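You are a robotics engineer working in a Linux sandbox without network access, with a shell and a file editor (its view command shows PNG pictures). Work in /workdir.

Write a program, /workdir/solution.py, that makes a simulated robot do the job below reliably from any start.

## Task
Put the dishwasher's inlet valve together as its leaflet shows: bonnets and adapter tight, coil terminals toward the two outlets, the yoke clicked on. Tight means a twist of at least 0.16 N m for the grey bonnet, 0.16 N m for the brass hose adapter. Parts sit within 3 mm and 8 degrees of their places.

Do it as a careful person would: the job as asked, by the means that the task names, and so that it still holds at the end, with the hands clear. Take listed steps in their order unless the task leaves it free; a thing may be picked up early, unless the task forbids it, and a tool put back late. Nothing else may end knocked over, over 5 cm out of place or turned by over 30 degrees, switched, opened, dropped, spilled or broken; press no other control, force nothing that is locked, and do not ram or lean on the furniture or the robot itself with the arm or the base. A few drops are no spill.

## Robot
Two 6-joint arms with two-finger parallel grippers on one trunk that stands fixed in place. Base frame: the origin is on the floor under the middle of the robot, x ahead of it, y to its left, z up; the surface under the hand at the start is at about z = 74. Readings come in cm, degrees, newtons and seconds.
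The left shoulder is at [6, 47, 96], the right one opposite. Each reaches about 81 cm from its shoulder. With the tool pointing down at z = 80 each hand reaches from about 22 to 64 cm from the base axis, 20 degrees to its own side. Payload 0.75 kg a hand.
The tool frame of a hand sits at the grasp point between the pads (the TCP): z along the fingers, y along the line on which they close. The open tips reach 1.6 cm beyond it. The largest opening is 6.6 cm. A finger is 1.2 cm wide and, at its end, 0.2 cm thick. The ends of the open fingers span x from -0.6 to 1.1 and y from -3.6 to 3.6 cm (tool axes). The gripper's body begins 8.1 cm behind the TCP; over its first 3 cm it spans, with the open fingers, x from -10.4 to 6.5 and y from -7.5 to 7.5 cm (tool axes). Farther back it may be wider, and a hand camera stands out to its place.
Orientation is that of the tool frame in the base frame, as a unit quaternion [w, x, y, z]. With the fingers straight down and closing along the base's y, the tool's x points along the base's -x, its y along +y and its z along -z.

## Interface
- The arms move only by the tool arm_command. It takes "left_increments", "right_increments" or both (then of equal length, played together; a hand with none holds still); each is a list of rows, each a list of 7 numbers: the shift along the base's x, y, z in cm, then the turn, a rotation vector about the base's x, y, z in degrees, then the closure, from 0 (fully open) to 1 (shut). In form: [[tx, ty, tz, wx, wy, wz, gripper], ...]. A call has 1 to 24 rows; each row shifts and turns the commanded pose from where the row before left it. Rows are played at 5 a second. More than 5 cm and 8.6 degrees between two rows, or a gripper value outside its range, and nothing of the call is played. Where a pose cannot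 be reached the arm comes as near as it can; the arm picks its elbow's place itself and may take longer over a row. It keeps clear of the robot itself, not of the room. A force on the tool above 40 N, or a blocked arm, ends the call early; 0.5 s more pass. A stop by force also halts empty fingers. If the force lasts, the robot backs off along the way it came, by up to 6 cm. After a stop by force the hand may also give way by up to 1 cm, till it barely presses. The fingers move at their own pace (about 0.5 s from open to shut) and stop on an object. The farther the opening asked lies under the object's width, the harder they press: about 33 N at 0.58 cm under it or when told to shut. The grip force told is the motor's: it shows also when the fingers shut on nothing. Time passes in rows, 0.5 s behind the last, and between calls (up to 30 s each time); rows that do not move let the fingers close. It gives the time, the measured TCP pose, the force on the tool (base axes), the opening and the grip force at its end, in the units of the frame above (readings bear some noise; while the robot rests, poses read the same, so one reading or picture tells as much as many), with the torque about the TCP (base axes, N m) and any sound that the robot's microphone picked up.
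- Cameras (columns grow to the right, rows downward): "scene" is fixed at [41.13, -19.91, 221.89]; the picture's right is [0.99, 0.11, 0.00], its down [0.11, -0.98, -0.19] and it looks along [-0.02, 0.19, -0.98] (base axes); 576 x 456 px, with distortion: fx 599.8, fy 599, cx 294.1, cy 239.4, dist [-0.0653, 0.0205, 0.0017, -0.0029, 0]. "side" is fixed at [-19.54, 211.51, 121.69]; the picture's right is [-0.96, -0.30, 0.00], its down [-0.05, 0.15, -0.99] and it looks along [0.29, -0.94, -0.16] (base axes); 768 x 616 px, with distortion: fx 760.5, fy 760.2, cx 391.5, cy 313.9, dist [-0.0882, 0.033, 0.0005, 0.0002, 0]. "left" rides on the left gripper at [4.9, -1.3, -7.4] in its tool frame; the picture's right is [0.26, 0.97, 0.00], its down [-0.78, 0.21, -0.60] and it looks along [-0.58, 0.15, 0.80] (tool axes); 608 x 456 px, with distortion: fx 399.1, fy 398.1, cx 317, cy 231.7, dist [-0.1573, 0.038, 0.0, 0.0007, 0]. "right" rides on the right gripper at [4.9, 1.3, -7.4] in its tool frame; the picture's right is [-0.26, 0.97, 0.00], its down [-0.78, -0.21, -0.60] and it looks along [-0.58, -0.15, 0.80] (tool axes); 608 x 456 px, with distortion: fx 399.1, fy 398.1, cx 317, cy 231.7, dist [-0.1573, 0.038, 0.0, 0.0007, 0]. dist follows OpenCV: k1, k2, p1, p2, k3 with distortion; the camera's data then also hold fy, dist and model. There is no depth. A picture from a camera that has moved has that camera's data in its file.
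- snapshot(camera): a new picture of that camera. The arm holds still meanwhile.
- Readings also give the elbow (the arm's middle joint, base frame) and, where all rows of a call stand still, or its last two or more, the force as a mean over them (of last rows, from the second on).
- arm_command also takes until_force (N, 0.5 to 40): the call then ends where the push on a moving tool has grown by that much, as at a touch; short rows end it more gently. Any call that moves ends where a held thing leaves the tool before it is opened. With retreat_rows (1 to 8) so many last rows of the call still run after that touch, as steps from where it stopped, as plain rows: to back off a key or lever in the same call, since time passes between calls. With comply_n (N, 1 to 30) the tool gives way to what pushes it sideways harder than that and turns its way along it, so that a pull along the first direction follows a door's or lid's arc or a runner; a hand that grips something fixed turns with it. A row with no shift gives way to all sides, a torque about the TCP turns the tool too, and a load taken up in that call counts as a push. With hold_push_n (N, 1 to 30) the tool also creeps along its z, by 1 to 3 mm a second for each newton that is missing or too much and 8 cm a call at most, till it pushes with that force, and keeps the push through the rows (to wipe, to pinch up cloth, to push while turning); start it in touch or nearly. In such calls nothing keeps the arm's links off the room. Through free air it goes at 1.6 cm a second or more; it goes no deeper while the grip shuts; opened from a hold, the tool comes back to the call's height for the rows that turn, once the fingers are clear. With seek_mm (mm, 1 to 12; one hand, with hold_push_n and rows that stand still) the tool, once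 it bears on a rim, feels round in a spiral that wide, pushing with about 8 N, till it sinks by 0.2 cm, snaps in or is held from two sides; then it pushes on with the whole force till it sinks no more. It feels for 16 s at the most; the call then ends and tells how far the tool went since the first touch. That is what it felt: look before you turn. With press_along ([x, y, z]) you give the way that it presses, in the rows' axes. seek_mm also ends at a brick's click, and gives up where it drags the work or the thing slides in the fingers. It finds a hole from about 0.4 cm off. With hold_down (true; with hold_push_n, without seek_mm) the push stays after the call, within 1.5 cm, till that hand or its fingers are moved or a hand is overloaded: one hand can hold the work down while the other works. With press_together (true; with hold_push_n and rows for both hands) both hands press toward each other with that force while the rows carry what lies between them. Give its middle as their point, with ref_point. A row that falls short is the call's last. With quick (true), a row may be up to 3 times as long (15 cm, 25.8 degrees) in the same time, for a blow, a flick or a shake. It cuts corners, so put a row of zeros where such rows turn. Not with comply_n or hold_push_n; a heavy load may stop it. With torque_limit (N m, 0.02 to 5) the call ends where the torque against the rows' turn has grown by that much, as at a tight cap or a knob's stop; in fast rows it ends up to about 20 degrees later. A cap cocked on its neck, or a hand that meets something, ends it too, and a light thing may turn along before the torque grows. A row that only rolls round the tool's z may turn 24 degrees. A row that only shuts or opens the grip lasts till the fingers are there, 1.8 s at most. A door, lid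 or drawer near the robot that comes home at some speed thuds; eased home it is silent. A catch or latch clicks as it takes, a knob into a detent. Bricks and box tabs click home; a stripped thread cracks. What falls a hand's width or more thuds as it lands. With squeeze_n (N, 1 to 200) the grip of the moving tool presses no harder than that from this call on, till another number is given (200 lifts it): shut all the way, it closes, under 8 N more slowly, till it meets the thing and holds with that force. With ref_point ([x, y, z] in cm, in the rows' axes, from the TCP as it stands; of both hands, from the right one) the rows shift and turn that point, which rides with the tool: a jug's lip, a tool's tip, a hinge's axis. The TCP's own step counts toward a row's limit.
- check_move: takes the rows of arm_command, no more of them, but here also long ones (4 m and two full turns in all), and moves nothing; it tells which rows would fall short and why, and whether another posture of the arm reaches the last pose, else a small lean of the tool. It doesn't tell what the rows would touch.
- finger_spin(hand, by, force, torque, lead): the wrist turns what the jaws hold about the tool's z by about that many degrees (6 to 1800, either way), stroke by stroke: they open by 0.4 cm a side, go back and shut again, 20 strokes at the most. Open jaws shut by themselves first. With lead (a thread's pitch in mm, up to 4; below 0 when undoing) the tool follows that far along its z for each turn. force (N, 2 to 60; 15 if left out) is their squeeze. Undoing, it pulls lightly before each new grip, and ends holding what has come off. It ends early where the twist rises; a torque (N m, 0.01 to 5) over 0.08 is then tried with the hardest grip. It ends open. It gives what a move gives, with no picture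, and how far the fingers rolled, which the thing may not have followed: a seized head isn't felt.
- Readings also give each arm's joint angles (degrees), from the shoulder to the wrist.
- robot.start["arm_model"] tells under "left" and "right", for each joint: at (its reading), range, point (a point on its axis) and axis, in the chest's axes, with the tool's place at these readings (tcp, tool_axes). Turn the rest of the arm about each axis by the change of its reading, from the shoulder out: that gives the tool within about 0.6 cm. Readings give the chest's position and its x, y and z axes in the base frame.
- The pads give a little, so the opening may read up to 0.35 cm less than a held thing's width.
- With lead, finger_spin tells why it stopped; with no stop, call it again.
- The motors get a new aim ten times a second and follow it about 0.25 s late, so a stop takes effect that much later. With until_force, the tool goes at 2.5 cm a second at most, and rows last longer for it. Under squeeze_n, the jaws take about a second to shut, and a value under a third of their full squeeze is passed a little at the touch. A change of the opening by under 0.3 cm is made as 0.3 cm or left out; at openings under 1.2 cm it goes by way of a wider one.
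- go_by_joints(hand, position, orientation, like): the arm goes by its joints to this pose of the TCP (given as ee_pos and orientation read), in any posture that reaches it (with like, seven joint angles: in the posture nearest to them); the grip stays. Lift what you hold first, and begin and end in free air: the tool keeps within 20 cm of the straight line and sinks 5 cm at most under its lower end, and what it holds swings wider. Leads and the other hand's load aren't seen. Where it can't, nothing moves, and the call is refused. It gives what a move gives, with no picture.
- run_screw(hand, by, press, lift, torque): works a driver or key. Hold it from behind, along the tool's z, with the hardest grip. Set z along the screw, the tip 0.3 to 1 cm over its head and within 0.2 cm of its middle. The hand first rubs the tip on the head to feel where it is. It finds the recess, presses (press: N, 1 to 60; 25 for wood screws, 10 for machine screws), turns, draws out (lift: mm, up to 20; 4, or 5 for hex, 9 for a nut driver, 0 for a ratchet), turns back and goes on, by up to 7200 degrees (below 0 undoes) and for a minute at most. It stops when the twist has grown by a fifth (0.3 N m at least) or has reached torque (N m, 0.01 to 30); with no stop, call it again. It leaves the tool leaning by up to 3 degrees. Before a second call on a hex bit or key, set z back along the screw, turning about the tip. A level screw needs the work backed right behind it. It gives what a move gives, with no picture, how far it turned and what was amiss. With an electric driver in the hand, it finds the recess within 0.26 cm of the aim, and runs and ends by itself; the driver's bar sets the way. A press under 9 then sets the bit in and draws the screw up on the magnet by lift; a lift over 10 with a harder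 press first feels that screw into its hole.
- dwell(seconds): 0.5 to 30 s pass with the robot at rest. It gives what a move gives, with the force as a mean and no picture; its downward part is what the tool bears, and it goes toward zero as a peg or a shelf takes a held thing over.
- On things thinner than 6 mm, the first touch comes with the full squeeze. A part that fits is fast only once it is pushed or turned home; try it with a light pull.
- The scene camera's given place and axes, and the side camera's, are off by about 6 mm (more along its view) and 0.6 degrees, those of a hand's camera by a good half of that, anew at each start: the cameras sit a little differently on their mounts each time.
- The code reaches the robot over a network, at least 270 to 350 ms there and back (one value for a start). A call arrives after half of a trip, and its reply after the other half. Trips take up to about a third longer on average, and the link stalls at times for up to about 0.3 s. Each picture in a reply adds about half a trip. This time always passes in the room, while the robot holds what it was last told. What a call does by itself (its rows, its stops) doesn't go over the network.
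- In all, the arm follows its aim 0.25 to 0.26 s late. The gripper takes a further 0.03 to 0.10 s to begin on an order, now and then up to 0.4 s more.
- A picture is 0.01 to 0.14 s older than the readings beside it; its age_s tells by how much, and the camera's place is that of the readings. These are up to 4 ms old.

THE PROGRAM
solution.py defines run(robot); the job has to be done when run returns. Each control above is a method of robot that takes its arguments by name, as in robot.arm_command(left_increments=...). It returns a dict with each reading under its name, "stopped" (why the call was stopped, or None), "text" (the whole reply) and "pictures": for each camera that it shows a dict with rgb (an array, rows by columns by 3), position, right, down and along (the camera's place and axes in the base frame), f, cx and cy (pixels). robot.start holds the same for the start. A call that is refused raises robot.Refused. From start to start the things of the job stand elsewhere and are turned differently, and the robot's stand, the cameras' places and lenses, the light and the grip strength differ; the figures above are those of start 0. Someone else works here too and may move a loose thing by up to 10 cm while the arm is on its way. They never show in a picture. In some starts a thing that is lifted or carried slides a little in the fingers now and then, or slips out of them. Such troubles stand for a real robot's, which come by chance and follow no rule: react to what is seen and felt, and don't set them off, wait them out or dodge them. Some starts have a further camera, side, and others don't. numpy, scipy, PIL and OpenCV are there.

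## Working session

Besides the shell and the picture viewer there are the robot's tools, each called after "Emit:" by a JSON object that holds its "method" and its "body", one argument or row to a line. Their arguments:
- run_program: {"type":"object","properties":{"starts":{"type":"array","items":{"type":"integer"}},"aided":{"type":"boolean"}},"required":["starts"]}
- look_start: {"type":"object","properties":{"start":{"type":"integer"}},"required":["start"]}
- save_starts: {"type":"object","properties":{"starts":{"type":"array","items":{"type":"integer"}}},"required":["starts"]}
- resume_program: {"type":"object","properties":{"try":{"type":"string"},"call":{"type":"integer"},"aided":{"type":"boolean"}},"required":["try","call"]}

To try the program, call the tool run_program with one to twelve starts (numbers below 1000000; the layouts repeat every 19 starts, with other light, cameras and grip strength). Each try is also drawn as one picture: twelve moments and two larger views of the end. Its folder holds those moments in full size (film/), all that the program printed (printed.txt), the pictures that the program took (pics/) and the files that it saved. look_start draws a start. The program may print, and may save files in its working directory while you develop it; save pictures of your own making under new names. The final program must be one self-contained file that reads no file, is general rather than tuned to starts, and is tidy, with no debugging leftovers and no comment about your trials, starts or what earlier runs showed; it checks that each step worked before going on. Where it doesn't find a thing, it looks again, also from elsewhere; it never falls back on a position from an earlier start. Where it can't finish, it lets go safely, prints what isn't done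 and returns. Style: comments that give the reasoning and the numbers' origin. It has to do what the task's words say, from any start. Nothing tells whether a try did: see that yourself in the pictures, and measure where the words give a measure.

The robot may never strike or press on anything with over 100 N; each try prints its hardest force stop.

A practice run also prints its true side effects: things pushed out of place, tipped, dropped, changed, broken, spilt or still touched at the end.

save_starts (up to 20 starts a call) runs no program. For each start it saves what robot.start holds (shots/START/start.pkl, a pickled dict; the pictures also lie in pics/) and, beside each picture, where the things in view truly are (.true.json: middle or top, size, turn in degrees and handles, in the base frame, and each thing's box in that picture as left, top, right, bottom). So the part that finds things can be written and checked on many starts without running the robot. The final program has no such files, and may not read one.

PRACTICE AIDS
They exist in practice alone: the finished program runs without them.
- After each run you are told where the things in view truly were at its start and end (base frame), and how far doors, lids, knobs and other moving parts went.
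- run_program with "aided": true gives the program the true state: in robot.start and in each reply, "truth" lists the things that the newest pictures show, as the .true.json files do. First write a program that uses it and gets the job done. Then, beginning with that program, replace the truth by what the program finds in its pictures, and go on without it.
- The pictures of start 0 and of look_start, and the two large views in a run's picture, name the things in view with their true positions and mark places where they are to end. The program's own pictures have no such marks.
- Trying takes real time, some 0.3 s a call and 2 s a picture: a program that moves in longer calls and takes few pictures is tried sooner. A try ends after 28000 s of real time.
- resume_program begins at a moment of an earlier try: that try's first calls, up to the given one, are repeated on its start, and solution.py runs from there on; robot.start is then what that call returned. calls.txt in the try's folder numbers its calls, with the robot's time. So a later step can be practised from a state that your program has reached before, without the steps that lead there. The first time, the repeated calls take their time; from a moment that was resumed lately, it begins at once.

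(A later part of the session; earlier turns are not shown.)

```bash
cd /workdir; ls; wc -l src/*.py; cat build.sh; cat dev_solution.py; cat lab.py
```

```text
__pycache__
bm.py
body.par
build.sh
cal0.py
calib.pkl
collect.py
dev.py
dev_solution.py
ed.py
exp.py
exp2.py
fb.py
ff.py
fitbody.py
fitfing.py
fitparts.py
fl.py
fp.py
fq.py
fv.py
jest.py
kin.py
lab.py
lagan.py
layouts.py
mont.py
offcal.py
pics
pl.py
plungers.pkl
plungers2.pkl
ps.py
rb.py
rec.py
rp.py
rr.py
runs
shapes_dev.py
shots
solution.py
src
start0
stats.py
surveys
sv.py
t.py
tools.py
v
work.py
    95 src/a_geom.py
   374 src/b_vision.py
    98 src/c_belief.py
    75 src/d_kin.py
   235 src/e_parts.py
   227 src/f_arm.py
   237 src/g_bench.py
   258 src/h_find.py
   293 src/i_plan.py
   213 src/j_job.py
   171 src/k_run.py
  2276 total
cd /workdir; cat src/*.py > work.py
import os; os.environ['OPENBLAS_NUM_THREADS']='1'
import sys; sys.path.insert(0,'/workdir')
from lab import main as run
"""dev harness: recording robot wrapper and tracing (truth is only logged)"""
import pickle,sys,time,traceback,builtins
from work import *
import work
np.set_printoptions(precision=2,suppress=True,linewidth=190)
from shapes_dev import place_of
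G=dict(R=None,bench=None)
class Rec:
    def __init__(s,robot): s.r=robot; s.start=robot.start; s.truth=robot.start.get('truth'); s.Refused=robot.Refused; s.n=0; s.t=0; s.pics=0; G['R']=s
    def __getattr__(s,name):
        if name.startswith('_'): raise AttributeError(name)
        def f(**k):
            try: r=getattr(s.r,name)(**k)
            except s.Refused as e:
                log('   refused',name,str(e)[:200]); record(('refused',s.n,name,k,str(e))); raise
            s.n+=1; s.t=r.get('t',s.t)
            record(('reply',s.n,name,k,{**r,'pictures':{c:{a:b for a,b in p.items() if a!='rgb'} for c,p in r.get('pictures',{}).items()}}))
            if r.get('truth'): s.truth=r['truth']
            extra=[l for l in r['text'].split('\n') if l and not l.startswith(('left_','right_','chest','t:','stop')) and 'joints allow' not in l]
            if name=='snapshot': s.pics+=1
            elif r.get('stopped') or extra: log(f'   <{s.n}>',(r.get('stopped') or '')[:110],*extra)
            return r
        return f
    def __getstate__(s): return dict(n=s.n,truth=s.truth,t=s.t,pics=s.pics)
    def __setstate__(s,d): s.__dict__.update(d)
def record(x):
    with open('rec.pkl','ab') as f: pickle.dump(x,f)
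def log(*a):
    with open('log.txt','a') as f: builtins.print(*a,file=f)
KINDS={'inlet valve body':BODY,'green flow restrictor':RESTRICTOR,'yellow strainer':STRAINER,'brass hose adapter':ADAPTER,'red diaphragm':DIAPHRAGM,'steel plunger':PLUNGER,'grey bonnet':BONNET,'blue coil':BLUE_COIL,'orange coil':ORANGE_COIL,'black yoke':YOKE,'plunger block':BLOCK}
def kind_named(n): return next(k for k in vars(work).values() if isinstance(k,Kind) and k.name==n)
Kind.__reduce__=lambda k:(kind_named,(k.name,))
def truth(t):
    L=[x for x in G['R'].truth or [] if KINDS.get(x['name']) is t.kind]
    return min(L,key=lambda x:norm(x['centre']-t.middle)) if L else None
def err(t):
    x=truth(t)
    if not x: return ''
    e=(apply(t.pose,inv(place_of(x))[:3,:3]@(x['centre']-place_of(x)[:3,3]))-x['centre'])*10
    return f"err{e.round(1)} tilt {angle_between(t.pose[:3,2],Z):.0f}/{x['tilt']}"
def rel(t):
    x=truth(t); y=truth(G['bench'].body)
    return x and y and f"true {apply(inv(place_of(y)),x['centre'])} t{x['tilt']} y{wrap(x['yaw']-y['yaw']):.0f} body{y['centre'][:2]} {y['yaw']}"
def N(): return f"[{G['R'].n}]"
def wrapm(cls,name,after=None,before=None):
    f=getattr(cls,name)
    def g(s,*a,**k):
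        if before: before(s,*a,**k)
        r=f(s,*a,**k)
        if after: after(s,r,*a,**k)
        return r
    setattr(cls,name,g)
def trace():
    def m(s,r,shot,t,slack): s.lastm=getattr(s,'lastm',[])+[f's{r.support:.2f}v{r.in_view:.2f}']
    wrapm(Bench,'measure',m); wrapm(Bench,'__init__',lambda s,*a:G.update(bench=s))
    f=Bench.check
    def check(s,shot,t):
        p0=t.middle; s.lastm=[]; r=f(s,shot,t)
        log(f'  {N()} {t.kind.name}',r,*s.lastm,'d',((t.middle-p0)*10).round(1),err(t))
        if r is False or (len(s.lastm)>1 and r and norm(t.middle-p0)>.3): keep(shot,t,'miss' if r is False else 'jump')
        return r
    Bench.check=check
    wrapm(Arm,'aim',lambda s,r,T,tol:log(f'  {N()} aimed',((s.pose-T)[:3,3]*10).round(1)))
    wrapm(Hands,'descend',lambda s,r,arm,goal,gate,*a:log(f'  {N()} down {gate:.1f}',((arm.pose-goal())[:3,3]*10).round(1),'F',arm.force))
    wrapm(Hands,'grip',lambda s,r,arm,t,g,w,sq:log(f' {N()} gripped {t.kind.name} {arm.name} tilt {angle_between(arm.pose[:3,2],-Z):.0f} pitch {angle_between(g[:3,2],-Z):.0f} w {arm.width}/{w} at',arm.pose[:3,3],'q',arm.joints.round()),
          lambda s,arm,t,g,w,sq:log(f' {N()} to grip {t.kind.name} {arm.name} at',t.middle,f'tilt {angle_between((t.pose@g)[:3,2],-Z):.0f} pitch {angle_between(g[:3,2],-Z):.0f}'))
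    f2=Arm.play
    def play(s,rows,**k):
        q=s.joints[5]; r=f2(s,rows,**k)
        if 'hold_push_n' in k or 'until_force' in k: log(f'  {N()} roll {s.joints[5]-q:.0f} {"STOP" if r else ""} z {s.pose[2,3]:.2f} F',s.force,'T %.2f'%(s.torque@-s.pose[:3,2]),'w',s.width,[(x['centre'],x['yaw']) for x in s.robot.truth or [] if 'body' in x['name'] or norm(x['centre']-s.pose[:3,3])<2.8 and ('bonnet' in x['name'] or 'adapter' in x['name'] or 'yoke' in x['name'])])
        return r
    Arm.play=play
    wrapm(Hands,'set_down',lambda s,r,arm:log(f' {N()} set down',arm.pose[:3,3]),lambda s,arm:log(f' {N()} to set down'))
    wrapm(Hands,'insert',lambda s,r,arm,seat,spin:log(f' {N()} inserted',(inv(s.body.pose)@arm.held.pose)[:3,3],rel(arm.held)),lambda s,arm,seat,spin:log(f' {N()} to insert'))
    wrapm(Hands,'slide_body',lambda s,r,arm,h,g,w,pl:log(f' {N()} slid body',s.body.pose[:3,3],'wanted',pl[:3,3],'yaw off %.0f'%rotvec(s.body.pose@inv(pl))[2]))
    wrapm(Job,'finish',lambda s,r,seat:log(f'== {N()} t={G["R"].t:.0f} done {seat.kind.name}',seat.part.local[:3,3],rel(seat.part)))
    wrapm(Job,'relocate',lambda s,r,t,seat:log(f' {N()} relocated {t.kind.name} lost={t.lost}',t.middle,err(t)),lambda s,t,seat:log(f' {N()} to relocate {t.kind.name}',t.middle))
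    wrapm(Finder,'find',lambda s,r,t,shots,*a:(r or len(shots)>1) and log(f' {N()} find {t.kind.name}',r,t.middle,err(t)))
    wrapm(Finder,'calibrate',lambda s,r,b:log(f' {N()} calibrated',b.middle,err(b),*(a.tool.offsets.round(1) for a in s.bench.arms.values())))
    wrapm(Job,'advance',None,lambda s,seat:record(('state',G['R'].n,pickle.dumps(s))))
    wrapm(Arm,'shut',lambda s,r,sq:log(f'  {N()} shut',s.width))
    def pr(*a):
        log('!!',N(),*a); builtins.print(N(),*a)
    work.print=pr
def keep(shot,t,tag):
    """saves a picture with the believed outline"""
    im=shot.picture.rgb[:,:,::-1].copy(); b=G['bench']
    _,_,uv,_,_=shot.picture.outline(t.shape,inv(shot.camera)@t.pose,shot.in_front(b.solids(t)))
    for u in uv: cv2.circle(im,tuple(np.round(u).astype(int).tolist()),1,(255,0,255),-1)
    cv2.imwrite(f'{tag}_{G["R"].n}_{t.kind.name.replace(" ","_")}.png',im)
def main(robot):
    cv2.setNumThreads(1); trace(); R=Rec(robot); record(('start',0,{k:v for k,v in robot.start.items() if k!='pictures'})); t0=time.process_time()
    try: work.run(R)
    except Exception: log(traceback.format_exc()); builtins.print(traceback.format_exc()[-900:])
    builtins.print('calls',R.n,'pics',R.pics,'t',R.t,'cpu %.0f'%(time.process_time()-t0),'MB',__import__('resource').getrusage(0).ru_maxrss//1024)
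```

```bash
cd /workdir; cat src/j_job.py src/k_run.py
```

```text
# ----------------------------------------------------------------------------
# Handling parts
# ----------------------------------------------------------------------------
PITCH = 0.2   # of both threads
TWIST = 0.22  # N m: the 0.16 that is asked for, and twice the scatter of the torque reading


class Hands:
    """The single motions of the job."""

    def __init__(self, bench, planner):
        self.bench, self.body, self.planner = bench, bench.body, planner

    def descend(self, arm, goal, gate, tolerance, *focus):
        """Takes aim `gate` cm over the pose that `goal` gives, checks by eye, and comes down to it in one stroke."""
        for attempt in range(6):
            if apply(goal(), HAND_POINTS)[:, 2].min() < TABLE:
                raise Trouble(f"the {arm.name} hand would come down on the table")
            arm.aim(shift(z=gate) @ goal(), tolerance * (1 + attempt / 5))
            self.bench.look(arm, *focus)
            miss = (shift(z=gate) @ goal() - arm.pose)[:3, 3]
            if norm(miss[:2]) < tolerance * (1.5 + attempt / 4) and abs(miss[2]) < 0.3:
                break
        arm.stroke(gate - miss[2])
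        return arm.pose[2, 3] - goal()[2, 3]

    def gate(self, tool, width, held=None):
        """The least height over a pose at which a hand that is still a little off touches nothing."""
        points = hand_points(round(float(width), 1))
        if held is not None:
            points = np.r_[points, apply(held.local, held.kind.points[::3])]
        points = apply(tool, points)
        return next((height for height in np.arange(0.8, 5, 0.4) if self.bench.gap(points + height * Z, [held]) > 0.7), 5)

    def grip(self, arm, part, grasp, width, squeeze):
        """Closes the fingers on a part, with the tool at `grasp` in the part's frame."""
        focus = [self.body, part] if part.parent is self.body else [part]

        def goal():
            return shift(z=0.1) @ part.pose @ grasp  # the arm settles by 1 mm as the fingers shut

        self.bench.park(busy=arm)
        gate = self.gate(goal(), width)
        self.bench.travel(arm, shift(z=gate + STROKE) @ goal())
        arm.open(width + GAP)
        self.bench.look(arm, *focus)
        if self.descend(arm, goal, gate, 0.1, *focus) > 0.4:
            raise Trouble(f"the fingers didn't get down to the {part.kind.name}")
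        if norm((arm.pose - goal())[:3, 3]) > 0.2:
            arm.aim(goal(), 0.1)
        arm.shut(squeeze)
        if not -0.45 < arm.width - width < 0.25:
            raise Trouble(f"the fingers didn't close squarely on the {part.kind.name}")

    def take(self, arm, part, grasp, width):
        self.grip(arm, part, grasp, width, part.kind.squeeze)
        if part.kind.round:
            # A round part's own turn is arbitrary: from here on its y is the closing axis, as in the grasps.
            part.local = part.local @ turn((heading(grasp[:3, 1]) - 90) * Z)
        arm.sounds = ""
        part.attach(arm.tool)
        part.loosen((0.06, 0.3, 0.05, 2, 1, 2))
        arm.held = part
        self.centre_in_hand(arm, part, apply(grasp, PAD) * (0, 0, 1))

    def centre_in_hand(self, arm, part, point):
        """The pads have centred the part between them and squared it up."""
        closing = part.local[1, :3]
        axis = np.round(closing) if abs(closing).max() > 0.9 else closing
        squared = pose(rotation=swing(part.local[:3, :3] @ axis, Y))
        pivot = apply(part.local, point)
        centred = pose(pivot * (1, 0, 1)) @ squared @ pose(-pivot) @ part.local
        information = np.zeros((6, 6))
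        information[:3, :3] = np.outer(axis, axis) / 0.02 ** 2
        information[3:, 3:] = (np.eye(3) - np.outer(axis, axis)) / 0.7 ** 2
        self.bench.belief.update(part, arm.tool, centred, information)

    def let_go(self, arm):
        """Opens the fingers a little and draws them up. What they held stays where it is."""
        if arm.held:
            arm.held.attach(None)
        arm.held = None
        arm.open(arm.width + GAP)
        arm.lift(4.0)

    def set_down(self, arm):
        """Puts the held part on the table, in the handiest place and stance that its grasp allows."""
        part, width = arm.held, arm.width + 0.1
        _, stance, rest = self.planner.place_option(arm, part, inv(part.local), width, *self.planner.spots(part))
        if stance is None:
            raise NoWay(f"there is no room for the {part.kind.name}")

        def goal():
            return shift(z=-0.05) @ stance @ inv(part.local)

        gate = self.gate(goal(), width, part)
        self.bench.travel(arm, shift(z=gate + STROKE) @ goal())
        self.bench.look(arm, part)
        self.descend(arm, goal, gate, 0.2, part)
        moved = (part.pose - stance)[:2, 3]
        self.let_go(arm)
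        self.planner.reserved = self.planner.reserved[:0]
        if not part.lost:
            part.put(shift(*moved) @ rest, 0.4 + 0.04 * angle_between(stance[:3, 2], rest[:3, 2]))
            self.bench.face(arm, part.middle)
            self.bench.look(arm, part)

    def slide_body(self, arm, handle, grasp, width, place):
        self.grip(arm, handle, grasp, width, 200)
        hold = inv(self.body.pose) @ arm.pose
        # A hair's lift keeps the arm's sag from pressing the body onto the table.
        arm.slide(shift(z=0.2) @ place @ hold, 0.5)
        place = arm.pose @ inv(hold)
        self.body.put(shift(*place[:2, 3], TABLE) @ turn(heading(place[:3, 0]) * Z), 1.0)
        self.let_go(arm)
        self.bench.face(arm, self.body.middle, 22)
        self.bench.look(arm, self.body)

    def insert(self, arm, seat, spin):
        """Brings the held part into its seat, down to where it can be let go."""
        part, body = arm.held, self.body

        def tool_at(height):
            return body.pose @ shift(*seat.at, height) @ spin @ inv(part.local)

        self.bench.travel(arm, tool_at(seat.gates[0] + STROKE))
        self.bench.look(arm, body, part)
        for gate, end in zip(seat.gates, [*seat.gates[1:], seat.free]):
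            if self.descend(arm, lambda: tool_at(end), gate - end, 0.035 if end == seat.free else 0.1, body, part) > 1:
                break
        if part.pose[2, 3] - body.pose[2, 3] > (seat.free + 0.5 if seat.kind.screws else seat.mouth - 0.15):
            # A part that strikes a rim may shove the body, or shift between the fingers.
            body.loosen(body.rest_sigma(0.05, body.local))
            part.loosen(part.slack())
            raise Trouble(f"the {part.kind.name} didn't enter its seat")

    def roll(self, arm, seat, idle, pull):
        """Turns the gripped part as far as the hand can roll, or till it is tight. Returns the twist reached.

        Pressing down lets friction on the mat hold the body against the twist, up to about 0.3 N m; beyond that
        the body turns along, which spares the thread. `idle` gathers the torques read while the thread runs
        free, which are mostly the wrist's own friction.
        """
        twists = []
        while (room := JOINT_HIGH[5] - 10 - arm.joints[5]) > 8 and len(twists) < 5:
            axis, start = joint_frames(arm.shoulder, arm.joints)[-1][:3, 2], arm.joints[5]
            # The last turn before the seat goes in short calls, so that the body isn't swung far.
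            free_run = 0 if twists else (seat.free - seat.home) / PITCH * 360 - 70 - seat.turned
            count = int(np.clip(min(room, free_run) / 4, 2, 21))
            rows = [np.r_[pull / 3, 0, 0, 0]] * 3 + [np.r_[0, 0, 0, 4 * axis]] * count
            stopped = arm.play(rows, hold_push_n=seat.kind.screws[2], torque_limit=0.12 if count > 2 else 0.5)
            reading, pull = float(arm.torque @ -axis), 0 * pull
            twist = reading - np.median(idle or [0.12])
            seat.turned += arm.joints[5] - start
            if twist > TWIST and twists:
                return twist
            if stopped or twist > 0.08:
                twists.append(twist)
            else:
                twists.clear()
                idle.append(reading)
        return np.mean(twists[-3:]) if len(twists) > 3 else 0.0

    def screw_grasp(self, arm, part):
        """The grasp on the roll axis, with the hand rolled as far back as it goes."""
        height, width, _ = part.kind.screws
        upright = pose(apply(part.pose, (0, 0, height))) @ DOWN @ shift(0, 0, 0.6 - TIP)
        back = JOINT_LOW[5] + 10 - arm.tool.joints_for(upright)[5]
        return inv(part.pose) @ upright @ turn(back * Z), width

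    def screw(self, seat):
        arm, part, idle = self.planner.worker, seat.part, []
        # The press bends the arm outward by about 4 mm at each stroke, and the body would creep away with it.
        station = part.middle - 0.4 * toward(heading(part.middle - arm.shoulder))
        for _ in range(12):
            if arm.closure < 1:
                self.grip(arm, part, *self.screw_grasp(arm, part), 200)
            else:
                arm.shut(200)
            turned, pull = seat.turned, (station - part.middle) * (1, 1, 0)
            twist = self.roll(arm, seat, idle, unit(pull) * min(norm(pull), 1.0))
            sunk = min(PITCH * (seat.turned - turned) / 360, part.local[2, 3] - seat.home)
            part.local = shift(z=-sunk) @ part.local
            part.loosen((0, 0, 0.05, 0, 0, 0))
            self.body.loosen(np.multiply((0.25, 0.25, 0, 0, 0, 1.5), 3 if twist else 1), part.middle)
            self.let_go(arm)
            self.bench.look(arm, self.body, part)
            if twist > 0.2 and part.local[2, 3] < seat.home + 0.25:
                return
        raise Trouble(f"the {part.kind.name} doesn't get tight")

    def click(self, seat):
        """Presses the yoke down, harder and harder, till its catches click."""
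        arm = self.planner.worker
        if arm.closure < 1:
            _, arm, *hold = self.planner.direct([seat.part], seat)
            self.grip(arm, *hold, 200)

        def clicked():
            return "snap" in arm.sounds or "click" in arm.sounds

        for press in (12, 21, 30):
            if not clicked():
                arm.play([np.zeros(6)] * 12, hold_push_n=press, press_along=[0, 0, -1])
        if not clicked():
            arm.play([np.r_[0, 0, -0.15, 0, 0, 0]] * 20, until_force=38)
        self.let_go(arm)
        self.body.loosen((0.25, 0.25, 0, 0, 0, 1.5))
        self.bench.look(arm, self.body, seat.part)
        if not clicked():
            raise Trouble("the yoke didn't click")


# ----------------------------------------------------------------------------
# The job: one action at a time, each chosen by how things stand
# ----------------------------------------------------------------------------
PATIENCE = 12  # setbacks in one step, after which the job is given up


class Job:
    def __init__(self, bench):
        self.bench, self.body = bench, bench.body
        self.finder, self.planner = Finder(bench), Planner(bench)
        self.hands = Hands(bench, self.planner)
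        self.steps = leaflet_steps()
        self.missing = set()  # lost things that were searched for in vain
        self.attempts = 0     # to insert the held part from its present grasp

    @property
    def undone(self):
        return [seat for seat in self.steps if not seat.done]

    def advance(self, seat):
        bench = self.bench
        spares = [thing for thing in bench.things
                  if thing.kind is seat.kind and not any(other.part is thing for other in self.steps)]
        lost = [thing for thing in bench.things if thing.lost and thing not in self.missing]
        if self.body.lost:
            self.relocate(self.body, seat)
        elif bench.carrier:
            self.deliver(bench.carrier, seat)
        elif lost:
            self.relocate(lost[0], seat)
        elif not self.planner.body_is_handy:
            self.move_body()
        elif seat.part:
            self.finish(seat)
        elif all(part.lost for part in spares):
            self.missing -= set(spares)
            raise Trouble(f"the {seat.kind.name} is nowhere to be seen")
        else:
            self.fetch(self.planner.next_grasp([part for part in spares if not part.lost], seat))

    def fetch(self, choice):
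        cost, *hold = choice
        if cost == np.inf:
            raise NoWay("no hand can take the next part")
        self.attempts = 0
        self.hands.take(*hold)
        hold[0].lift(2.0)

    def deliver(self, arm, seat):
        """Puts the held part into its seat, or else down."""
        part, spin = arm.held, None
        part.lost = self.bench.check(Shot(arm), part) is False
        if part.kind is seat.kind and not part.lost and self.attempts < 3 and self.planner.body_is_handy:
            spin = self.planner.fit_option(arm, seat, part, inv(part.local), arm.width + 0.1)[1]
        if spin is None:
            self.planner.setbacks += 0.3
            return self.hands.set_down(arm)
        self.attempts += 1
        self.hands.insert(arm, seat, spin)
        plumb = angle_between(arm.pose[:3, 2], -Z) < 4 and norm((arm.pose - part.pose)[:2, 3]) < 0.45
        if plumb and arm is self.planner.worker and (seat.kind.screws or seat.kind is YOKE):
            arm.held = None
            seat.take_in(part, self.body)
            return self.finish(seat)
        self.hands.let_go(arm)
        seat.take_in(part, self.body)
        self.bench.look(arm, self.body, part)

    def finish(self, seat):
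        """Makes a part fast in its seat, or makes sure that it sits there well; if it doesn't, it is fitted anew."""
        if seat.kind.screws:
            self.hands.screw(seat)
        elif seat.kind is YOKE:
            self.hands.click(seat)
        elif not (seat.part.seen and seat.holds_its_part() or self.inspect(seat.part) and seat.holds_its_part()):
            seat.part = None
            raise Trouble(f"the {seat.kind.name} doesn't sit well")
        seat.done, self.planner.setbacks = True, 0

    def inspect(self, part):
        """Looks at a part in the valve from two new sides. False if it is missed and never seen."""
        found = []
        for _ in range(2):
            shot = self.finder.shoot(part.middle, 18)
            self.bench.check(shot, self.body)
            found.append(self.bench.check(shot, part))
        return True in found or False not in found

    def relocate(self, thing, next_seat):
        """Looks for a lost thing: in its seat if it may be there, else all over the table."""
        seat = next((seat for seat in self.steps if seat.part is thing), None)
        over_seat = norm((thing.middle - apply(self.body.pose, (*next_seat.at, 0)))[:2]) < 1
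        if not seat and thing.kind is next_seat.kind and not next_seat.part and over_seat:
            seat = next_seat
            seat.take_in(thing, self.body)
        if seat and self.inspect(thing):
            thing.lost = False
            return
        thing.lost = True
        if self.finder.search(thing):
            if seat:
                seat.part, seat.done = None, False
        elif seat:
            thing.lost = False
        elif thing is self.body:
            raise Trouble("the valve body is nowhere to be seen")
        else:
            self.missing.add(thing)

    def move_body(self):
        """Slides the body to where a hand can screw on it, or first takes a part out of its way."""
        handle = next((seat.part for seat in self.steps if seat.kind is ADAPTER and seat.part), self.body)
        arm, grasp, width, path, in_the_way = self.planner.body_move(handle)
        if in_the_way:
            self.planner.reserved = path
            self.fetch(self.planner.relay(in_the_way))
        else:
            self.hands.slide_body(arm, handle, grasp, width, path[-1])
            self.planner.setbacks += 0.3

    def recover(self):
        """Gets the hands clear of whatever they were at; a held part stays in the fingers."""
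        for arm in self.bench.arms.values():
            if not arm.held and arm.closure == 1:
                arm.open(arm.width + GAP)
            if self.bench.clearance(arm.pose, arm.width, arm.held) < 2.5:
                arm.lift(4.0)

    def leave(self):
        if self.bench.carrier:
            self.hands.set_down(self.bench.carrier)
        self.bench.park()


def attempt(robot, action):
    """Runs an action. True if it went as planned; otherwise what went wrong is printed."""
    try:
        action()
    except (Trouble, robot.Refused) as trouble:
        print(f"Setback: {trouble}.")
        return False
    return True


def surveyed_bench(robot):
    """The bench with its things found, or None. A survey that doesn't hold together is begun afresh."""
    for _ in range(3):
        bench = Bench(robot)
        if attempt(robot, Finder(bench).survey):
            return bench
        attempt(robot, bench.park)
    return None


def run(robot):
    bench = surveyed_bench(robot)
    if bench is None:
        print("Not done: nothing is assembled, as the valve body and its leaflet weren't made out.")
        return
    job = Job(bench)
    while job.undone and job.planner.setbacks < PATIENCE:
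        if not attempt(robot, lambda: job.advance(job.undone[0])):
            job.planner.setbacks += 1
            attempt(robot, job.recover)
    attempt(robot, job.leave)
    if job.undone:
        print("Not done:", ", ".join(seat.kind.name for seat in job.undone))
    else:
        print("The valve is put together.")
```

```bash
cd /workdir; cat src/e_parts.py src/f_arm.py
```

```text
# ----------------------------------------------------------------------------
# The parts, as measured in calibrated hand-camera pictures. A part's frame has
# its origin under its middle and z up as it stands in the valve. The body's
# origin lies between the two seats, with the outlets toward -y.
# ----------------------------------------------------------------------------
INLET, SEATS = (0.0, 5.4), ((-3.0, 0.0), (3.0, 0.0))
LEAFLET_WIDTH = 42.0
PLATE_TOP, SEAT_FLOOR, SEAT_RIM, INLET_RIM = 0.3, 2.83, 3.4, 5.0


def body_shape():
    s = Shape()
    s.block((-6.2, -2.6, 0), (6.2, 7.4, PLATE_TOP))
    s.frame((-6.2, -2.6), (6.2, 7.4), PLATE_TOP)
    s.block((-3, -1.07, 0), (3, 1.07, 1.86))
    s.block((-0.97, 0, 0), (0.97, 5.4, 1.87))
    for side, seat in zip((-1, 1), SEATS):
        for y in (-1.4, 6.0):
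            s.ring(0.275, PLATE_TOP, shift(5.2 * side, y))
        s.line((-3, 1.07 * side, 1.86), (3, 1.07 * side, 1.86), weight=0.5)
        s.line((0.97 * side, 1.07, 1.87), (0.97 * side, 5.4, 1.87), weight=0.5)
        at = shift(*seat)
        s.lathe([(1.79, PLATE_TOP, 1), (1.79, 2.2, 0), (1.6, SEAT_FLOOR, 0)], at=at)
        s.tube(1.28, 1.6, SEAT_FLOOR - 0.1, SEAT_RIM, at)
        s.wall(1.72, 2.5, 1.72, 3.3, at)
        s.ring(1.6, SEAT_RIM, at)
        s.ring(1.28, SEAT_RIM, at)
        s.ring(0.385, SEAT_FLOOR, at, weight=2)
        s.lathe([(0.6, 1.8, 0), (0.6, 3.4, 0), (0.55, 4.4, 0), (0.5, 4.71, 1)], at=at @ shift(z=1.23) @ turn(90 * X))
    at = shift(*INLET)
    s.lathe([(1.44, PLATE_TOP, 1), (1.44, 2.5, 0)], at=at)
    s.tube(1.01, 1.26, 2.4, INLET_RIM, at)
    s.wall(1.33, 3.8, 1.33, 4.9, at)
    s.ring(1.26, INLET_RIM, at)
    s.ring(1.01, INLET_RIM, at)
    return s.done()


def restrictor_shape():
    s = Shape(0.15)
    s.lathe([(0.95, 0.08, 1), (0.95, 1.21, 1)])
    s.ring(0.235, 1.31, weight=2)
    return s.done()


def strainer_shape():
    s = Shape(0.15)
    s.lathe([(0.96, 0.08, 1), (0.96, 2.0, 1)])
    s.ring(0.735, 2.0)
    return s.done()


def adapter_shape():
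    s = Shape(0.2)
    s.lathe([(1.72, 0.1, 1), (1.72, 2.13, 0.5)], bore=1.36)
    s.lathe([(1.55, 1.9, 0), (1.55, 2.15, 0), (1.55, 2.5, 1), (0.69, 2.9, 0), (0.69, 3.85, 0.5)])
    s.ring(0.55, 3.85)
    s.ring(1.36, 0.0)
    return s.done()


def diaphragm_shape():
    s = Shape(0.15)
    s.lathe([(1.2, 0.1, 0), (1.2, 0.15, 1), (1.2, 0.2, 0)])
    s.tube(0, 1.1, 0, 0.3)
    s.tube(0, 0.94, 0, 0.6)
    s.lathe([(0.945, 0.4, 1), (0.945, 1.6, 1)], bore=0.66)
    s.ring(0.66, 1.6)
    return s.done()


def plunger_shape():
    s = Shape(0.15)
    # The polished wall mirrors the table and often fades into it; the spring on top always glints.
    for radius, z0, z1, wall, rims in ((0.595, 0.08, 3.15, 0.3, (0.3, 0.1)), (0.33, 3.2, 3.92, 1.5, (0, 2))):
        s.tube(0, radius, z0, z1)
        s.wall(radius, z0, radius, z1, weight=wall)
        for z, weight in zip((z0, z1), rims):
            s.ring(radius, z, weight=weight)
    return s.done()


def bonnet_shape():
    s = Shape(0.2)
    s.lathe([(2.13, 0.05, 1), (2.13, 1.95, 1)], bore=1.73)
    s.ring(1.73, 0.0)
    s.tube(0.7, 2.13, 1.3, 1.95)
    s.lathe([(0.955, 2.0, 0.3), (0.955, 5.9, 1)])
    return s.done()


def coil_shape():
    s = Shape(0.2)
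    s.box((-1.82, -1.82, 0), (1.82, 1.82, 3), corner=0.16)
    s.box((-1.11, -2.34, 1.3), (1.11, -1.7, 2.6), 0.5, 0.16)
    for side in (-1, 1):
        s.ring(1.035, 1.5 + 1.5 * side)
        # The terminals count most: but for them, a coil looks the same from the front and the back.
        x = 0.58 * side
        s.block((x - 0.04, -3.3, 1.69), (x + 0.04, -2.3, 2.29))
        s.line((x, -3.3, 1.69), (x, -3.3, 2.29), weight=5)
        for z in (1.69, 2.29):
            s.line((x, -2.5, z), (x, -3.3, z), weight=2.5)
        for y in (-1.1, 1.1):
            s.line((1.81 * side, y, 0.1), (1.81 * side, y, 2.9))
    return s.done()


def yoke_shape():
    s = Shape(0.2)
    s.box((-4.72, -1.5, 0), (4.72, 1.5, 0.78), corner=0.05)
    s.box((-1.09, -0.97, 0.78), (1.09, 0.97, 1.95), 0.5, 0.15, foot=False)
    for seat in SEATS:
        s.ring(1.02, 0.78, shift(*seat))
        s.ring(1.02, 0.0, shift(*seat))
    return s.done()


def block_shape():
    s = Shape(0.3)
    s.box((-4.03, -1.82, 0), (4.03, 1.82, 1.62), corner=0.1)
    for x in (-2.2, 2.2):
        s.ring(0.68, 1.62, shift(x))
    return s.done()


def leaflet_shape(width):
    """The leaflet on its stand, from the middle of its foot line; it leans back along x."""
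    s = Shape()
    s.frustum((-0.5, 20, -width / 2, width / 2, 0), (13, 15, -width / 2, width / 2, 27))
    return s.done()


# Ranges of hue, saturation and brightness, wide enough for the cameras' colour casts and for shade.
GREY = ((-30, 330), (0, 0.33), (0.3, 9))
COLOURS = {"diaphragm": ((-12, 15), (0.45, 1), (0, 9)), "orange coil": ((16, 33), (0.55, 1), (0, 9)),
           "plunger block": ((22, 39), (0.22, 0.68), (0.3, 9)), "adapter": ((33, 50), (0.62, 1), (0, 9)),
           "strainer": ((35, 58), (0.38, 1), (0, 9)), "restrictor": ((100, 150), (0.28, 1), (0, 9)),
           "blue coil": ((200, 235), (0.38, 1), (0, 9)), "yoke": ((-30, 330), (0, 0.45), (0, 0.62))}


class Kind:
    """A kind of part.

    grips: where the fingers may take it, as (point, closing axis or None for any radius, width); the first
    is the one for fitting it. rests: how else than upright it can lie, as (rotation vector, moves to right it).
    turns: how many turns about z look alike. lean: the tilt from which it safely rocks back upright when let go
    (half of what tips it). squeeze: newtons, light for thin plastic and rubber. screws: the height and the width
    of the grip for screwing it, and the newtons to press it with. least_support: the share of its outline that
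    shows even in poor light.
    """

    def __init__(self, name, shape, grips=(), rests=(), turns=1, lean=0, squeeze=25, screws=None, least_support=0.38):
        self.name, self.shape, self.grips = name, shape, grips
        self.colour = COLOURS.get(name, GREY)
        self.lean, self.squeeze, self.screws, self.least_support = lean, squeeze, screws, least_support
        self.round = turns > 2
        self.spins = np.array([turn(360 / turns * k * Z) for k in range(turns)])
        self.points = shape.creases[:, :3]
        self.middle = (self.points.min(0) + self.points.max(0)) / 2
        self.size = np.linalg.norm(self.points, axis=1).max()
        self.radius = np.linalg.norm(self.points - self.middle, axis=1).max()
        self.rests = [(self.standing(turn(vector)), moves) for vector, moves in [(0 * Z, 0), *rests]]

    def next_up(self, moves):
        """The part's own direction that should point up after the next of so many moves."""
        return next(rest[2, :3] for rest, left in self.rests if left == moves - 1)

    def standing(self, tilt):
        """The part at a tilt, with its middle over the origin and its lowest point at z = 0."""
        tilted = tilt @ pose(-self.middle)
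        return shift(z=-min(apply(tilted, self.points)[:, 2].min(), tilted[2, 3])) @ tilted


def round_kind(name, shape, grips, rests, **traits):
    return Kind(name, shape, [((0, 0, z), None, width) for z, width in grips],
                [(tilt * Y, 1 + (tilt == 180)) for tilt in rests], 24, **traits)


def coil_kind(name):
    return Kind(name, coil_shape(), [((0, 0, 2.0), X, 3.62), ((0, 1.2, 1.5), Z, 3.0)],
                [(-90 * X, 1), (180 * X, 2), (90 * Y, 2), (-90 * Y, 2)], lean=15)


BODY = Kind("valve body", body_shape(), [((*INLET, 4.0), toward(a), 2.66) for a in (90, 45, 135, 0)], squeeze=200)
RESTRICTOR = round_kind("restrictor", restrictor_shape(), [(1.1, 1.9), (0.65, 1.9)], (90, 180), lean=20, squeeze=12)
STRAINER = round_kind("strainer", strainer_shape(), [(1.55, 1.92), (1.0, 1.92)], (90, 180), lean=15, squeeze=12)
ADAPTER = round_kind("adapter", adapter_shape(), [(1.4, 3.44)], (90,), lean=15, screws=(1.5, 3.44, 12))
DIAPHRAGM = round_kind("diaphragm", diaphragm_shape(), [(1.2, 1.89), (0.15, 2.4)], (100, 180), lean=20, squeeze=12)
PLUNGER = round_kind("plunger", plunger_shape(), [(2.4, 1.19), (1.6, 1.19)], (90,), squeeze=15, least_support=0.27)
BONNET = round_kind("bonnet", bonnet_shape(), [(4.3, 1.91), (3.3, 1.91), (1.1, 4.26)], (107,), lean=20,
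                    screws=(2.65, 1.91, 15))
BLUE_COIL, ORANGE_COIL = coil_kind("blue coil"), coil_kind("orange coil")
YOKE = Kind("yoke", yoke_shape(), [((0, 0, 1.5), Y, 1.94), ((0, 0, 1.5), X, 2.18)], [(180 * X, 2), (90 * X, 1)], 2, 15)
BLOCK = Kind("plunger block", block_shape(), turns=2)


class Seat:
    """A part's place in the valve. Heights are those of the part's underside over the table.

    gates: the heights just above each edge that it has to pass, where the hand takes aim. mouth: the last of
    these edges. free: where it is let go. home: where it ends.
    """

    def __init__(self, kind, at, gates, mouth, free, home):
        self.kind, self.at, self.gates, self.mouth, self.free, self.home = kind, at, gates, mouth, free, home
        self.part, self.turned, self.done = None, 0.0, False

    def take_in(self, part, body):
        """Declares a part that has just been let go to be in this seat."""
        self.part, self.turned = part, 0.0
        part.parent = body
        part.reset(body, shift(*self.at, self.free if self.kind.screws else self.home), part.slack())
        part.lost = part.seen = False

    def holds_its_part(self):
        """Whether the part is seen where it belongs, well within the 3 mm and 8 degrees that are allowed."""
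        place = self.part.local
        askew = np.abs(wrap(heading(place[:3, 0]), 360 / len(self.kind.spins))) * (not self.kind.round)
        return (norm(place[:2, 3] - self.at) < 0.25 and place[2, 3] < self.home + 0.3
                and angle_between(place[:3, 2], Z) < 6 and askew < 5)


def leaflet_steps():
    """The steps in the leaflet's order. Seen from the outlets, it has the blue coil on the left."""
    return [Seat(RESTRICTOR, INLET, [5.55], INLET_RIM, 4.55, 2.6),
            Seat(STRAINER, INLET, [5.55], INLET_RIM, 4.15, 3.9),
            Seat(ADAPTER, INLET, [6.45], 5.2, 4.8, 4.0),
            *(Seat(DIAPHRAGM, at, [3.95], SEAT_RIM, 2.9, 2.8) for at in SEATS),
            *(Seat(PLUNGER, at, [4.95], 4.4, 3.65, 3.6) for at in SEATS),
            *(Seat(BONNET, at, [8.15, 5.8], 3.8, 3.2, 2.6) for at in SEATS),
            *(Seat(kind, at, [9.2], 8.6, 4.75, 4.6) for kind, at in zip((BLUE_COIL, ORANGE_COIL), SEATS)),
            Seat(YOKE, (0.0, 0.0), [9.2], 8.6, 7.7, 7.6)]


SHOULDERS = {"left": (6.0, 47.0, 96.0), "right": (6.0, -47.0, 96.0)}
# The hand cameras as the robot reports them in the tool frame (shift, rotation vector).
MOUNTS = {"left": (4.87, -1.28, -7.38, -31.17, -23.98, 72.45), "right": (4.86, 1.28, -7.32, -25.69, -33.34, 100.85)}
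WIDEST = 6.6
TIP = 1.69                           # the fingertips' z in the tool frame
PAD = np.array([0.33, 0, TIP - 0.4])  # where they hold a part
# Friction keeps each moving joint PLAY degrees behind its command, and gravity adds SAG.
PLAY, SAG = np.array([0.3, 0.9, 0.35, 0.12, 0.15, 0.2]), np.array([0, 0.7, 0.5, 0, -0.2, 0])
STROKE = 3.0  # well over the 1.8 cm within which friction holds the hand at its height


class Trouble(Exception):
    """A step didn't go as planned; the job looks around and plans anew."""


class NoWay(Trouble):
    """A hand can't get to a pose; nothing has moved."""


def finger_section(side, width, depth):
    """A finger's cross-section (x0, x1, y0, y1, z) at a depth behind its tip; it tapers toward the tip."""
    return (-0.12 - 0.36 * depth, 0.86 + 0.2 * depth,
            side * (width / 2 + 0.012 + 0.1 * depth), side * (width / 2 + 0.23 + 0.425 * depth), TIP - depth)


@functools.lru_cache(maxsize=200)
def finger_shape(width):
    shape = Shape()
    for side in (-1, 1):
        near, far = finger_section(side, width, 0), finger_section(side, width, 9)
        shape.frustum(near, far)
        shape.line((0.05, near[2], TIP), (0.65, near[2], TIP), weight=4)
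        for corner, depth in (((1, 3, 4), 2.2), ((0, 2, 4), 3.5)):
            shape.line(np.take(finger_section(side, width, 0.15), corner),
                       np.take(finger_section(side, width, depth), corner))
    return shape.done()


def box_points(low, high):
    grid = np.stack(np.meshgrid(*(np.linspace(a, b, int((b - a) / 1.7) + 2) for a, b in zip(low, high))), -1)
    grid = grid.reshape(-1, 3)
    return grid[np.sum((grid == low) | (grid == high), 1) + (grid[:, 2] == high[2]) > 1]


# The finger rail, the two camera mounts and the wrist, as the other hand's camera shows them, with 4 mm to spare.
HAND_BOXES = (((-3.0, -7.9, -12.5), (3.0, 7.9, -7.7)), ((3.0, -2.9, -9.5), (6.9, 2.9, -6.7)),
              ((-10.8, -3.5, -15), (-3.0, 3.5, -9.9)), ((-3.5, -3.5, -23), (3.5, 3.5, -17)))
HAND_POINTS = np.concatenate([box_points(low, high) for low, high in HAND_BOXES])


@functools.lru_cache(maxsize=200)
def hand_points(width):
    """Points all over the hand, to keep it clear of things."""
    points = []
    for side in (-1, 1):
        for depth in (0, 0.4, 0.8, 1.3, 1.9, 2.6, 3.5, 4.6, 6, 7.5, 9):
            x0, x1, y0, y1, z = finger_section(side, width, depth)
            points += [(x, y, z) for x in np.linspace(x0, x1, 3 + (depth > 2)) for y in (y0, (y0 + y1) / 2, y1)]
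    return np.r_[points, HAND_POINTS]


class Arm:
    """Moves one arm. All poses given to it are true ones; the filter's model turns them into readings."""

    def __init__(self, robot, name, belief):
        self.robot, self.name = robot, name
        self.shoulder = np.array(SHOULDERS[name])
        self.tool = Tool(belief, self.shoulder)
        self.camera = Link(belief, self.tool, step(MOUNTS[name]), (0.4, 0.4, 0.4, 0.4, 0.4, 0.4))
        self.read(robot.start)
        self.command = None  # the commanded pose as joint angles, if it is known
        self.bias = -SAG     # command less reading, apart from the friction
        self.closure = 0.0
        self.held, self.held_width = None, 0.0
        self.sounds = ""  # what was heard during its moves

    @property
    def joints(self):
        return self.tool.joints

    @property
    def pose(self):
        return self.tool.pose

    def read(self, reply):
        w, x, y, z = reply[self.name + "_orientation"]
        tool = pose(reply[self.name + "_ee_pos"], Rotation.from_quat([x, y, z, w]).as_matrix())
        self.tool.joints = joint_angles(self.shoulder, tool)
        self.width = reply[self.name + "_gripper_width"]
        self.force = np.array(reply[self.name + "_force"])
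        self.torque = np.array(reply[self.name + "_wrist_torque"])
        self.reply = reply

    def snapshot(self):
        picture = Picture(self.robot.snapshot(camera=self.name)["pictures"][self.name])
        # The camera's place is a later reading than the last move's, and the arm creeps in between.
        self.tool.joints = joint_angles(self.shoulder, picture.given @ inv(step(MOUNTS[self.name])))
        return picture

    def play(self, rows, **options):
        """Plays rows of shifts and turns. Returns why it was stopped, or None."""
        rows = [[*map(float, row), self.closure] for row in rows]
        for first in range(0, len(rows), 24):
            self.read(self.robot.arm_command(**{self.name + "_increments": rows[first:first + 24]}, **options))
            self.sounds += "".join(line for line in self.reply["text"].splitlines() if line.startswith("heard"))
            stop = self.reply["stopped"] or ("out of reach" if "out of reach" in self.reply["text"] else None)
            if self.reply["stopped"]:
                self.command = self.joints.copy()
            if stop != self.reply["stopped"] or "hold_push_n" in options:
                self.command = None
            if self.held and self.closure == 1 and self.width < self.held_width - 0.45:
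                part, self.held = self.held, None
                part.attach(None)
                part.lost = True
                raise Trouble(f"the {part.kind.name} slipped out of the fingers")
            if stop:
                return stop
        return None

    def send(self, commands):
        """Plays commanded joint angles, one row each, through free air or into a light touch."""
        tools = [joint_frames(self.shoulder, joints)[-1] for joints in [self.command, *commands]]
        rows = []
        for a, b in zip(tools, tools[1:]):
            move = np.r_[b[:3, 3] - a[:3, 3], rotvec(b @ inv(a))]
            parts = int(max(norm(move[:3]) / 4.9, norm(move[3:]) / 8.5)) + 1
            rows += [move / parts] * parts
        self.command = commands[-1]
        if stop := self.play(rows):
            raise Trouble(f"the {self.name} arm was stopped ({stop})")

    def go_by_joints(self, joints):
        """A move that also makes the commanded pose known, which the rows only ever change."""
        tool = joint_frames(self.shoulder, joints)[-1]
        x, y, z, w = Rotation.from_matrix(tool[:3, :3]).as_quat().tolist()
        self.read(self.robot.go_by_joints(hand=self.name, position=tool[:3, 3].tolist(), orientation=[w, x, y, z]))
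        self.command = joints

    def anchor(self):
        """Commands the arm to where it stands, if a push or a row that fell short has left the command unknown."""
        if self.command is None:
            self.bias, self.command = -SAG, self.joints.copy()
            with contextlib.suppress(self.robot.Refused):
                self.go_by_joints(self.joints + self.bias)

    def follow(self, path):
        """Follows a path of joint readings, leading each joint by its friction."""
        self.anchor()
        lead, last, commands = self.command - self.joints, self.joints, []
        for joints in path:
            share = np.clip(np.abs(joints - last) / 0.1, 0, 1)
            lead = lead + share * (self.bias + PLAY * np.sign(joints - last) - lead)
            commands.append(joints + lead)
            last = joints
        moved = np.abs(path[-1] - [self.joints, *path][-min(4, len(path) + 1)]) > 0.4
        self.send(commands + commands[-1:] * 2)
        self.bias = self.bias + 0.5 * moved * (path[-1] - self.joints)

    def paced(self, corners, pace):
        """Rows along straight joint-space legs, at most `pace` cm or twice as many degrees apart, eased at the ends."""
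        dense = np.array([corners[0], *(q for a, b in zip(corners, corners[1:]) for q in np.linspace(a, b, 13)[1:])])
        tools = [joint_frames(self.shoulder, joints)[-1] for joints in dense]
        moves = [six(inv(a) @ b) for a, b in zip(tools, tools[1:])]
        length = np.cumsum([0, *(max(norm(m[:3]), norm(m[3:]) / 2) + 1e-6 for m in moves)])
        count = int(length[-1] / pace) + 1
        strides = np.r_[0.4, np.ones(count), 0.5, 0.2] if count > 2 else np.ones(count)
        marks = np.cumsum(strides) / strides.sum() * length[-1]
        return np.stack([np.interp(marks, length, column) for column in dense.T], 1)

    def slide(self, goal, pace=1.0):
        """Moves along a straight line."""
        start = self.pose
        move, spin = goal[:3, 3] - start[:3, 3], rotvec(goal @ inv(start))
        count = int(max(norm(move) / pace, norm(spin) / (5 * pace))) + 1
        tools = [pose(start[:3, 3] + s * move, rot(s * spin) @ start[:3, :3]) for s in np.arange(1, count + 1) / count]
        self.follow(np.clip(self.tool.joints_for(np.array(tools)), JOINT_LOW - 6, JOINT_HIGH + 3))

    def lift(self, height):
        self.slide(shift(z=height) @ self.pose, 0.8)

    def stroke(self, depth=0.0, change=0.0, sway=False):
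        """Rises and comes straight down again, to `depth` under the commanded pose with a `change` of its joints.

        The waist has no part in a plumb stroke, so friction holds it; `sway` shakes it loose at the top.
        """
        self.anchor()
        end = joint_frames(self.shoulder, self.command + change)[-1]
        swing_by = [-1.1, -1.1, -0.5, 0.0, 0.2, 0.2] if sway else [0.0]
        heights = [STROKE] * len(swing_by) + [*np.arange(0.2 - depth, STROKE - 0.1, 0.4)[::-1], *[-depth] * 3]
        commands = joint_angles(self.shoulder, np.array([shift(z=height) @ end for height in heights]))
        rise = np.linspace(self.command, commands[0], 4)[1:]
        commands[:len(swing_by), 0] += swing_by
        self.send([*rise, *commands])

    def correction(self, goal, turning=False):
        """The change of the joints that takes the tool to a pose, or only to its position."""
        return self.tool.joints_for(goal if turning else pose(goal[:3, 3], self.pose[:3, :3])) - self.joints

    def aim(self, goal, tolerance):
        """Rehearses a stroke until it ends on a pose.

        Friction makes single nudges jump by millimetres, but the same stroke ends within 0.3 mm each time.
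        """
        for attempt in range(5):
            miss, askew = goal[:3, 3] - self.pose[:3, 3], norm(rotvec(goal @ inv(self.pose)))
            if attempt and norm(miss[:2]) < tolerance and abs(miss[2]) < 0.1 and askew < 1:
                return
            if norm(miss) > 2 * STROKE or askew > 15:
                raise Trouble(f"the {self.name} hand is too far off to take aim")
            # From afar the stroke first stops short; close by, part of the miss is chance and is left alone.
            change = self.correction(shift(z=0.3 * (norm(miss) > 1)) @ goal, askew > 0.7)
            change *= 1.0 if norm(miss) > 0.15 else 0.6
            aside = abs(np.radians(change[0])) * norm((goal[:3, 3] - self.shoulder)[:2])
            self.stroke(change=change, sway=aside > 0.7 * tolerance)
            if self.force[2] > 14:  # in free air, friction reads as 9 N at the most
                raise Trouble(f"the {self.name} hand met something as it took aim")

    def open(self, width):
        self.closure = float(np.clip(1 - width / WIDEST, 0, 1))
        self.play([np.zeros(6)])

    def shut(self, squeeze):
        self.closure = 1.0
        self.play([np.zeros(6)] * 2, squeeze_n=squeeze)
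        self.held_width = self.width
```

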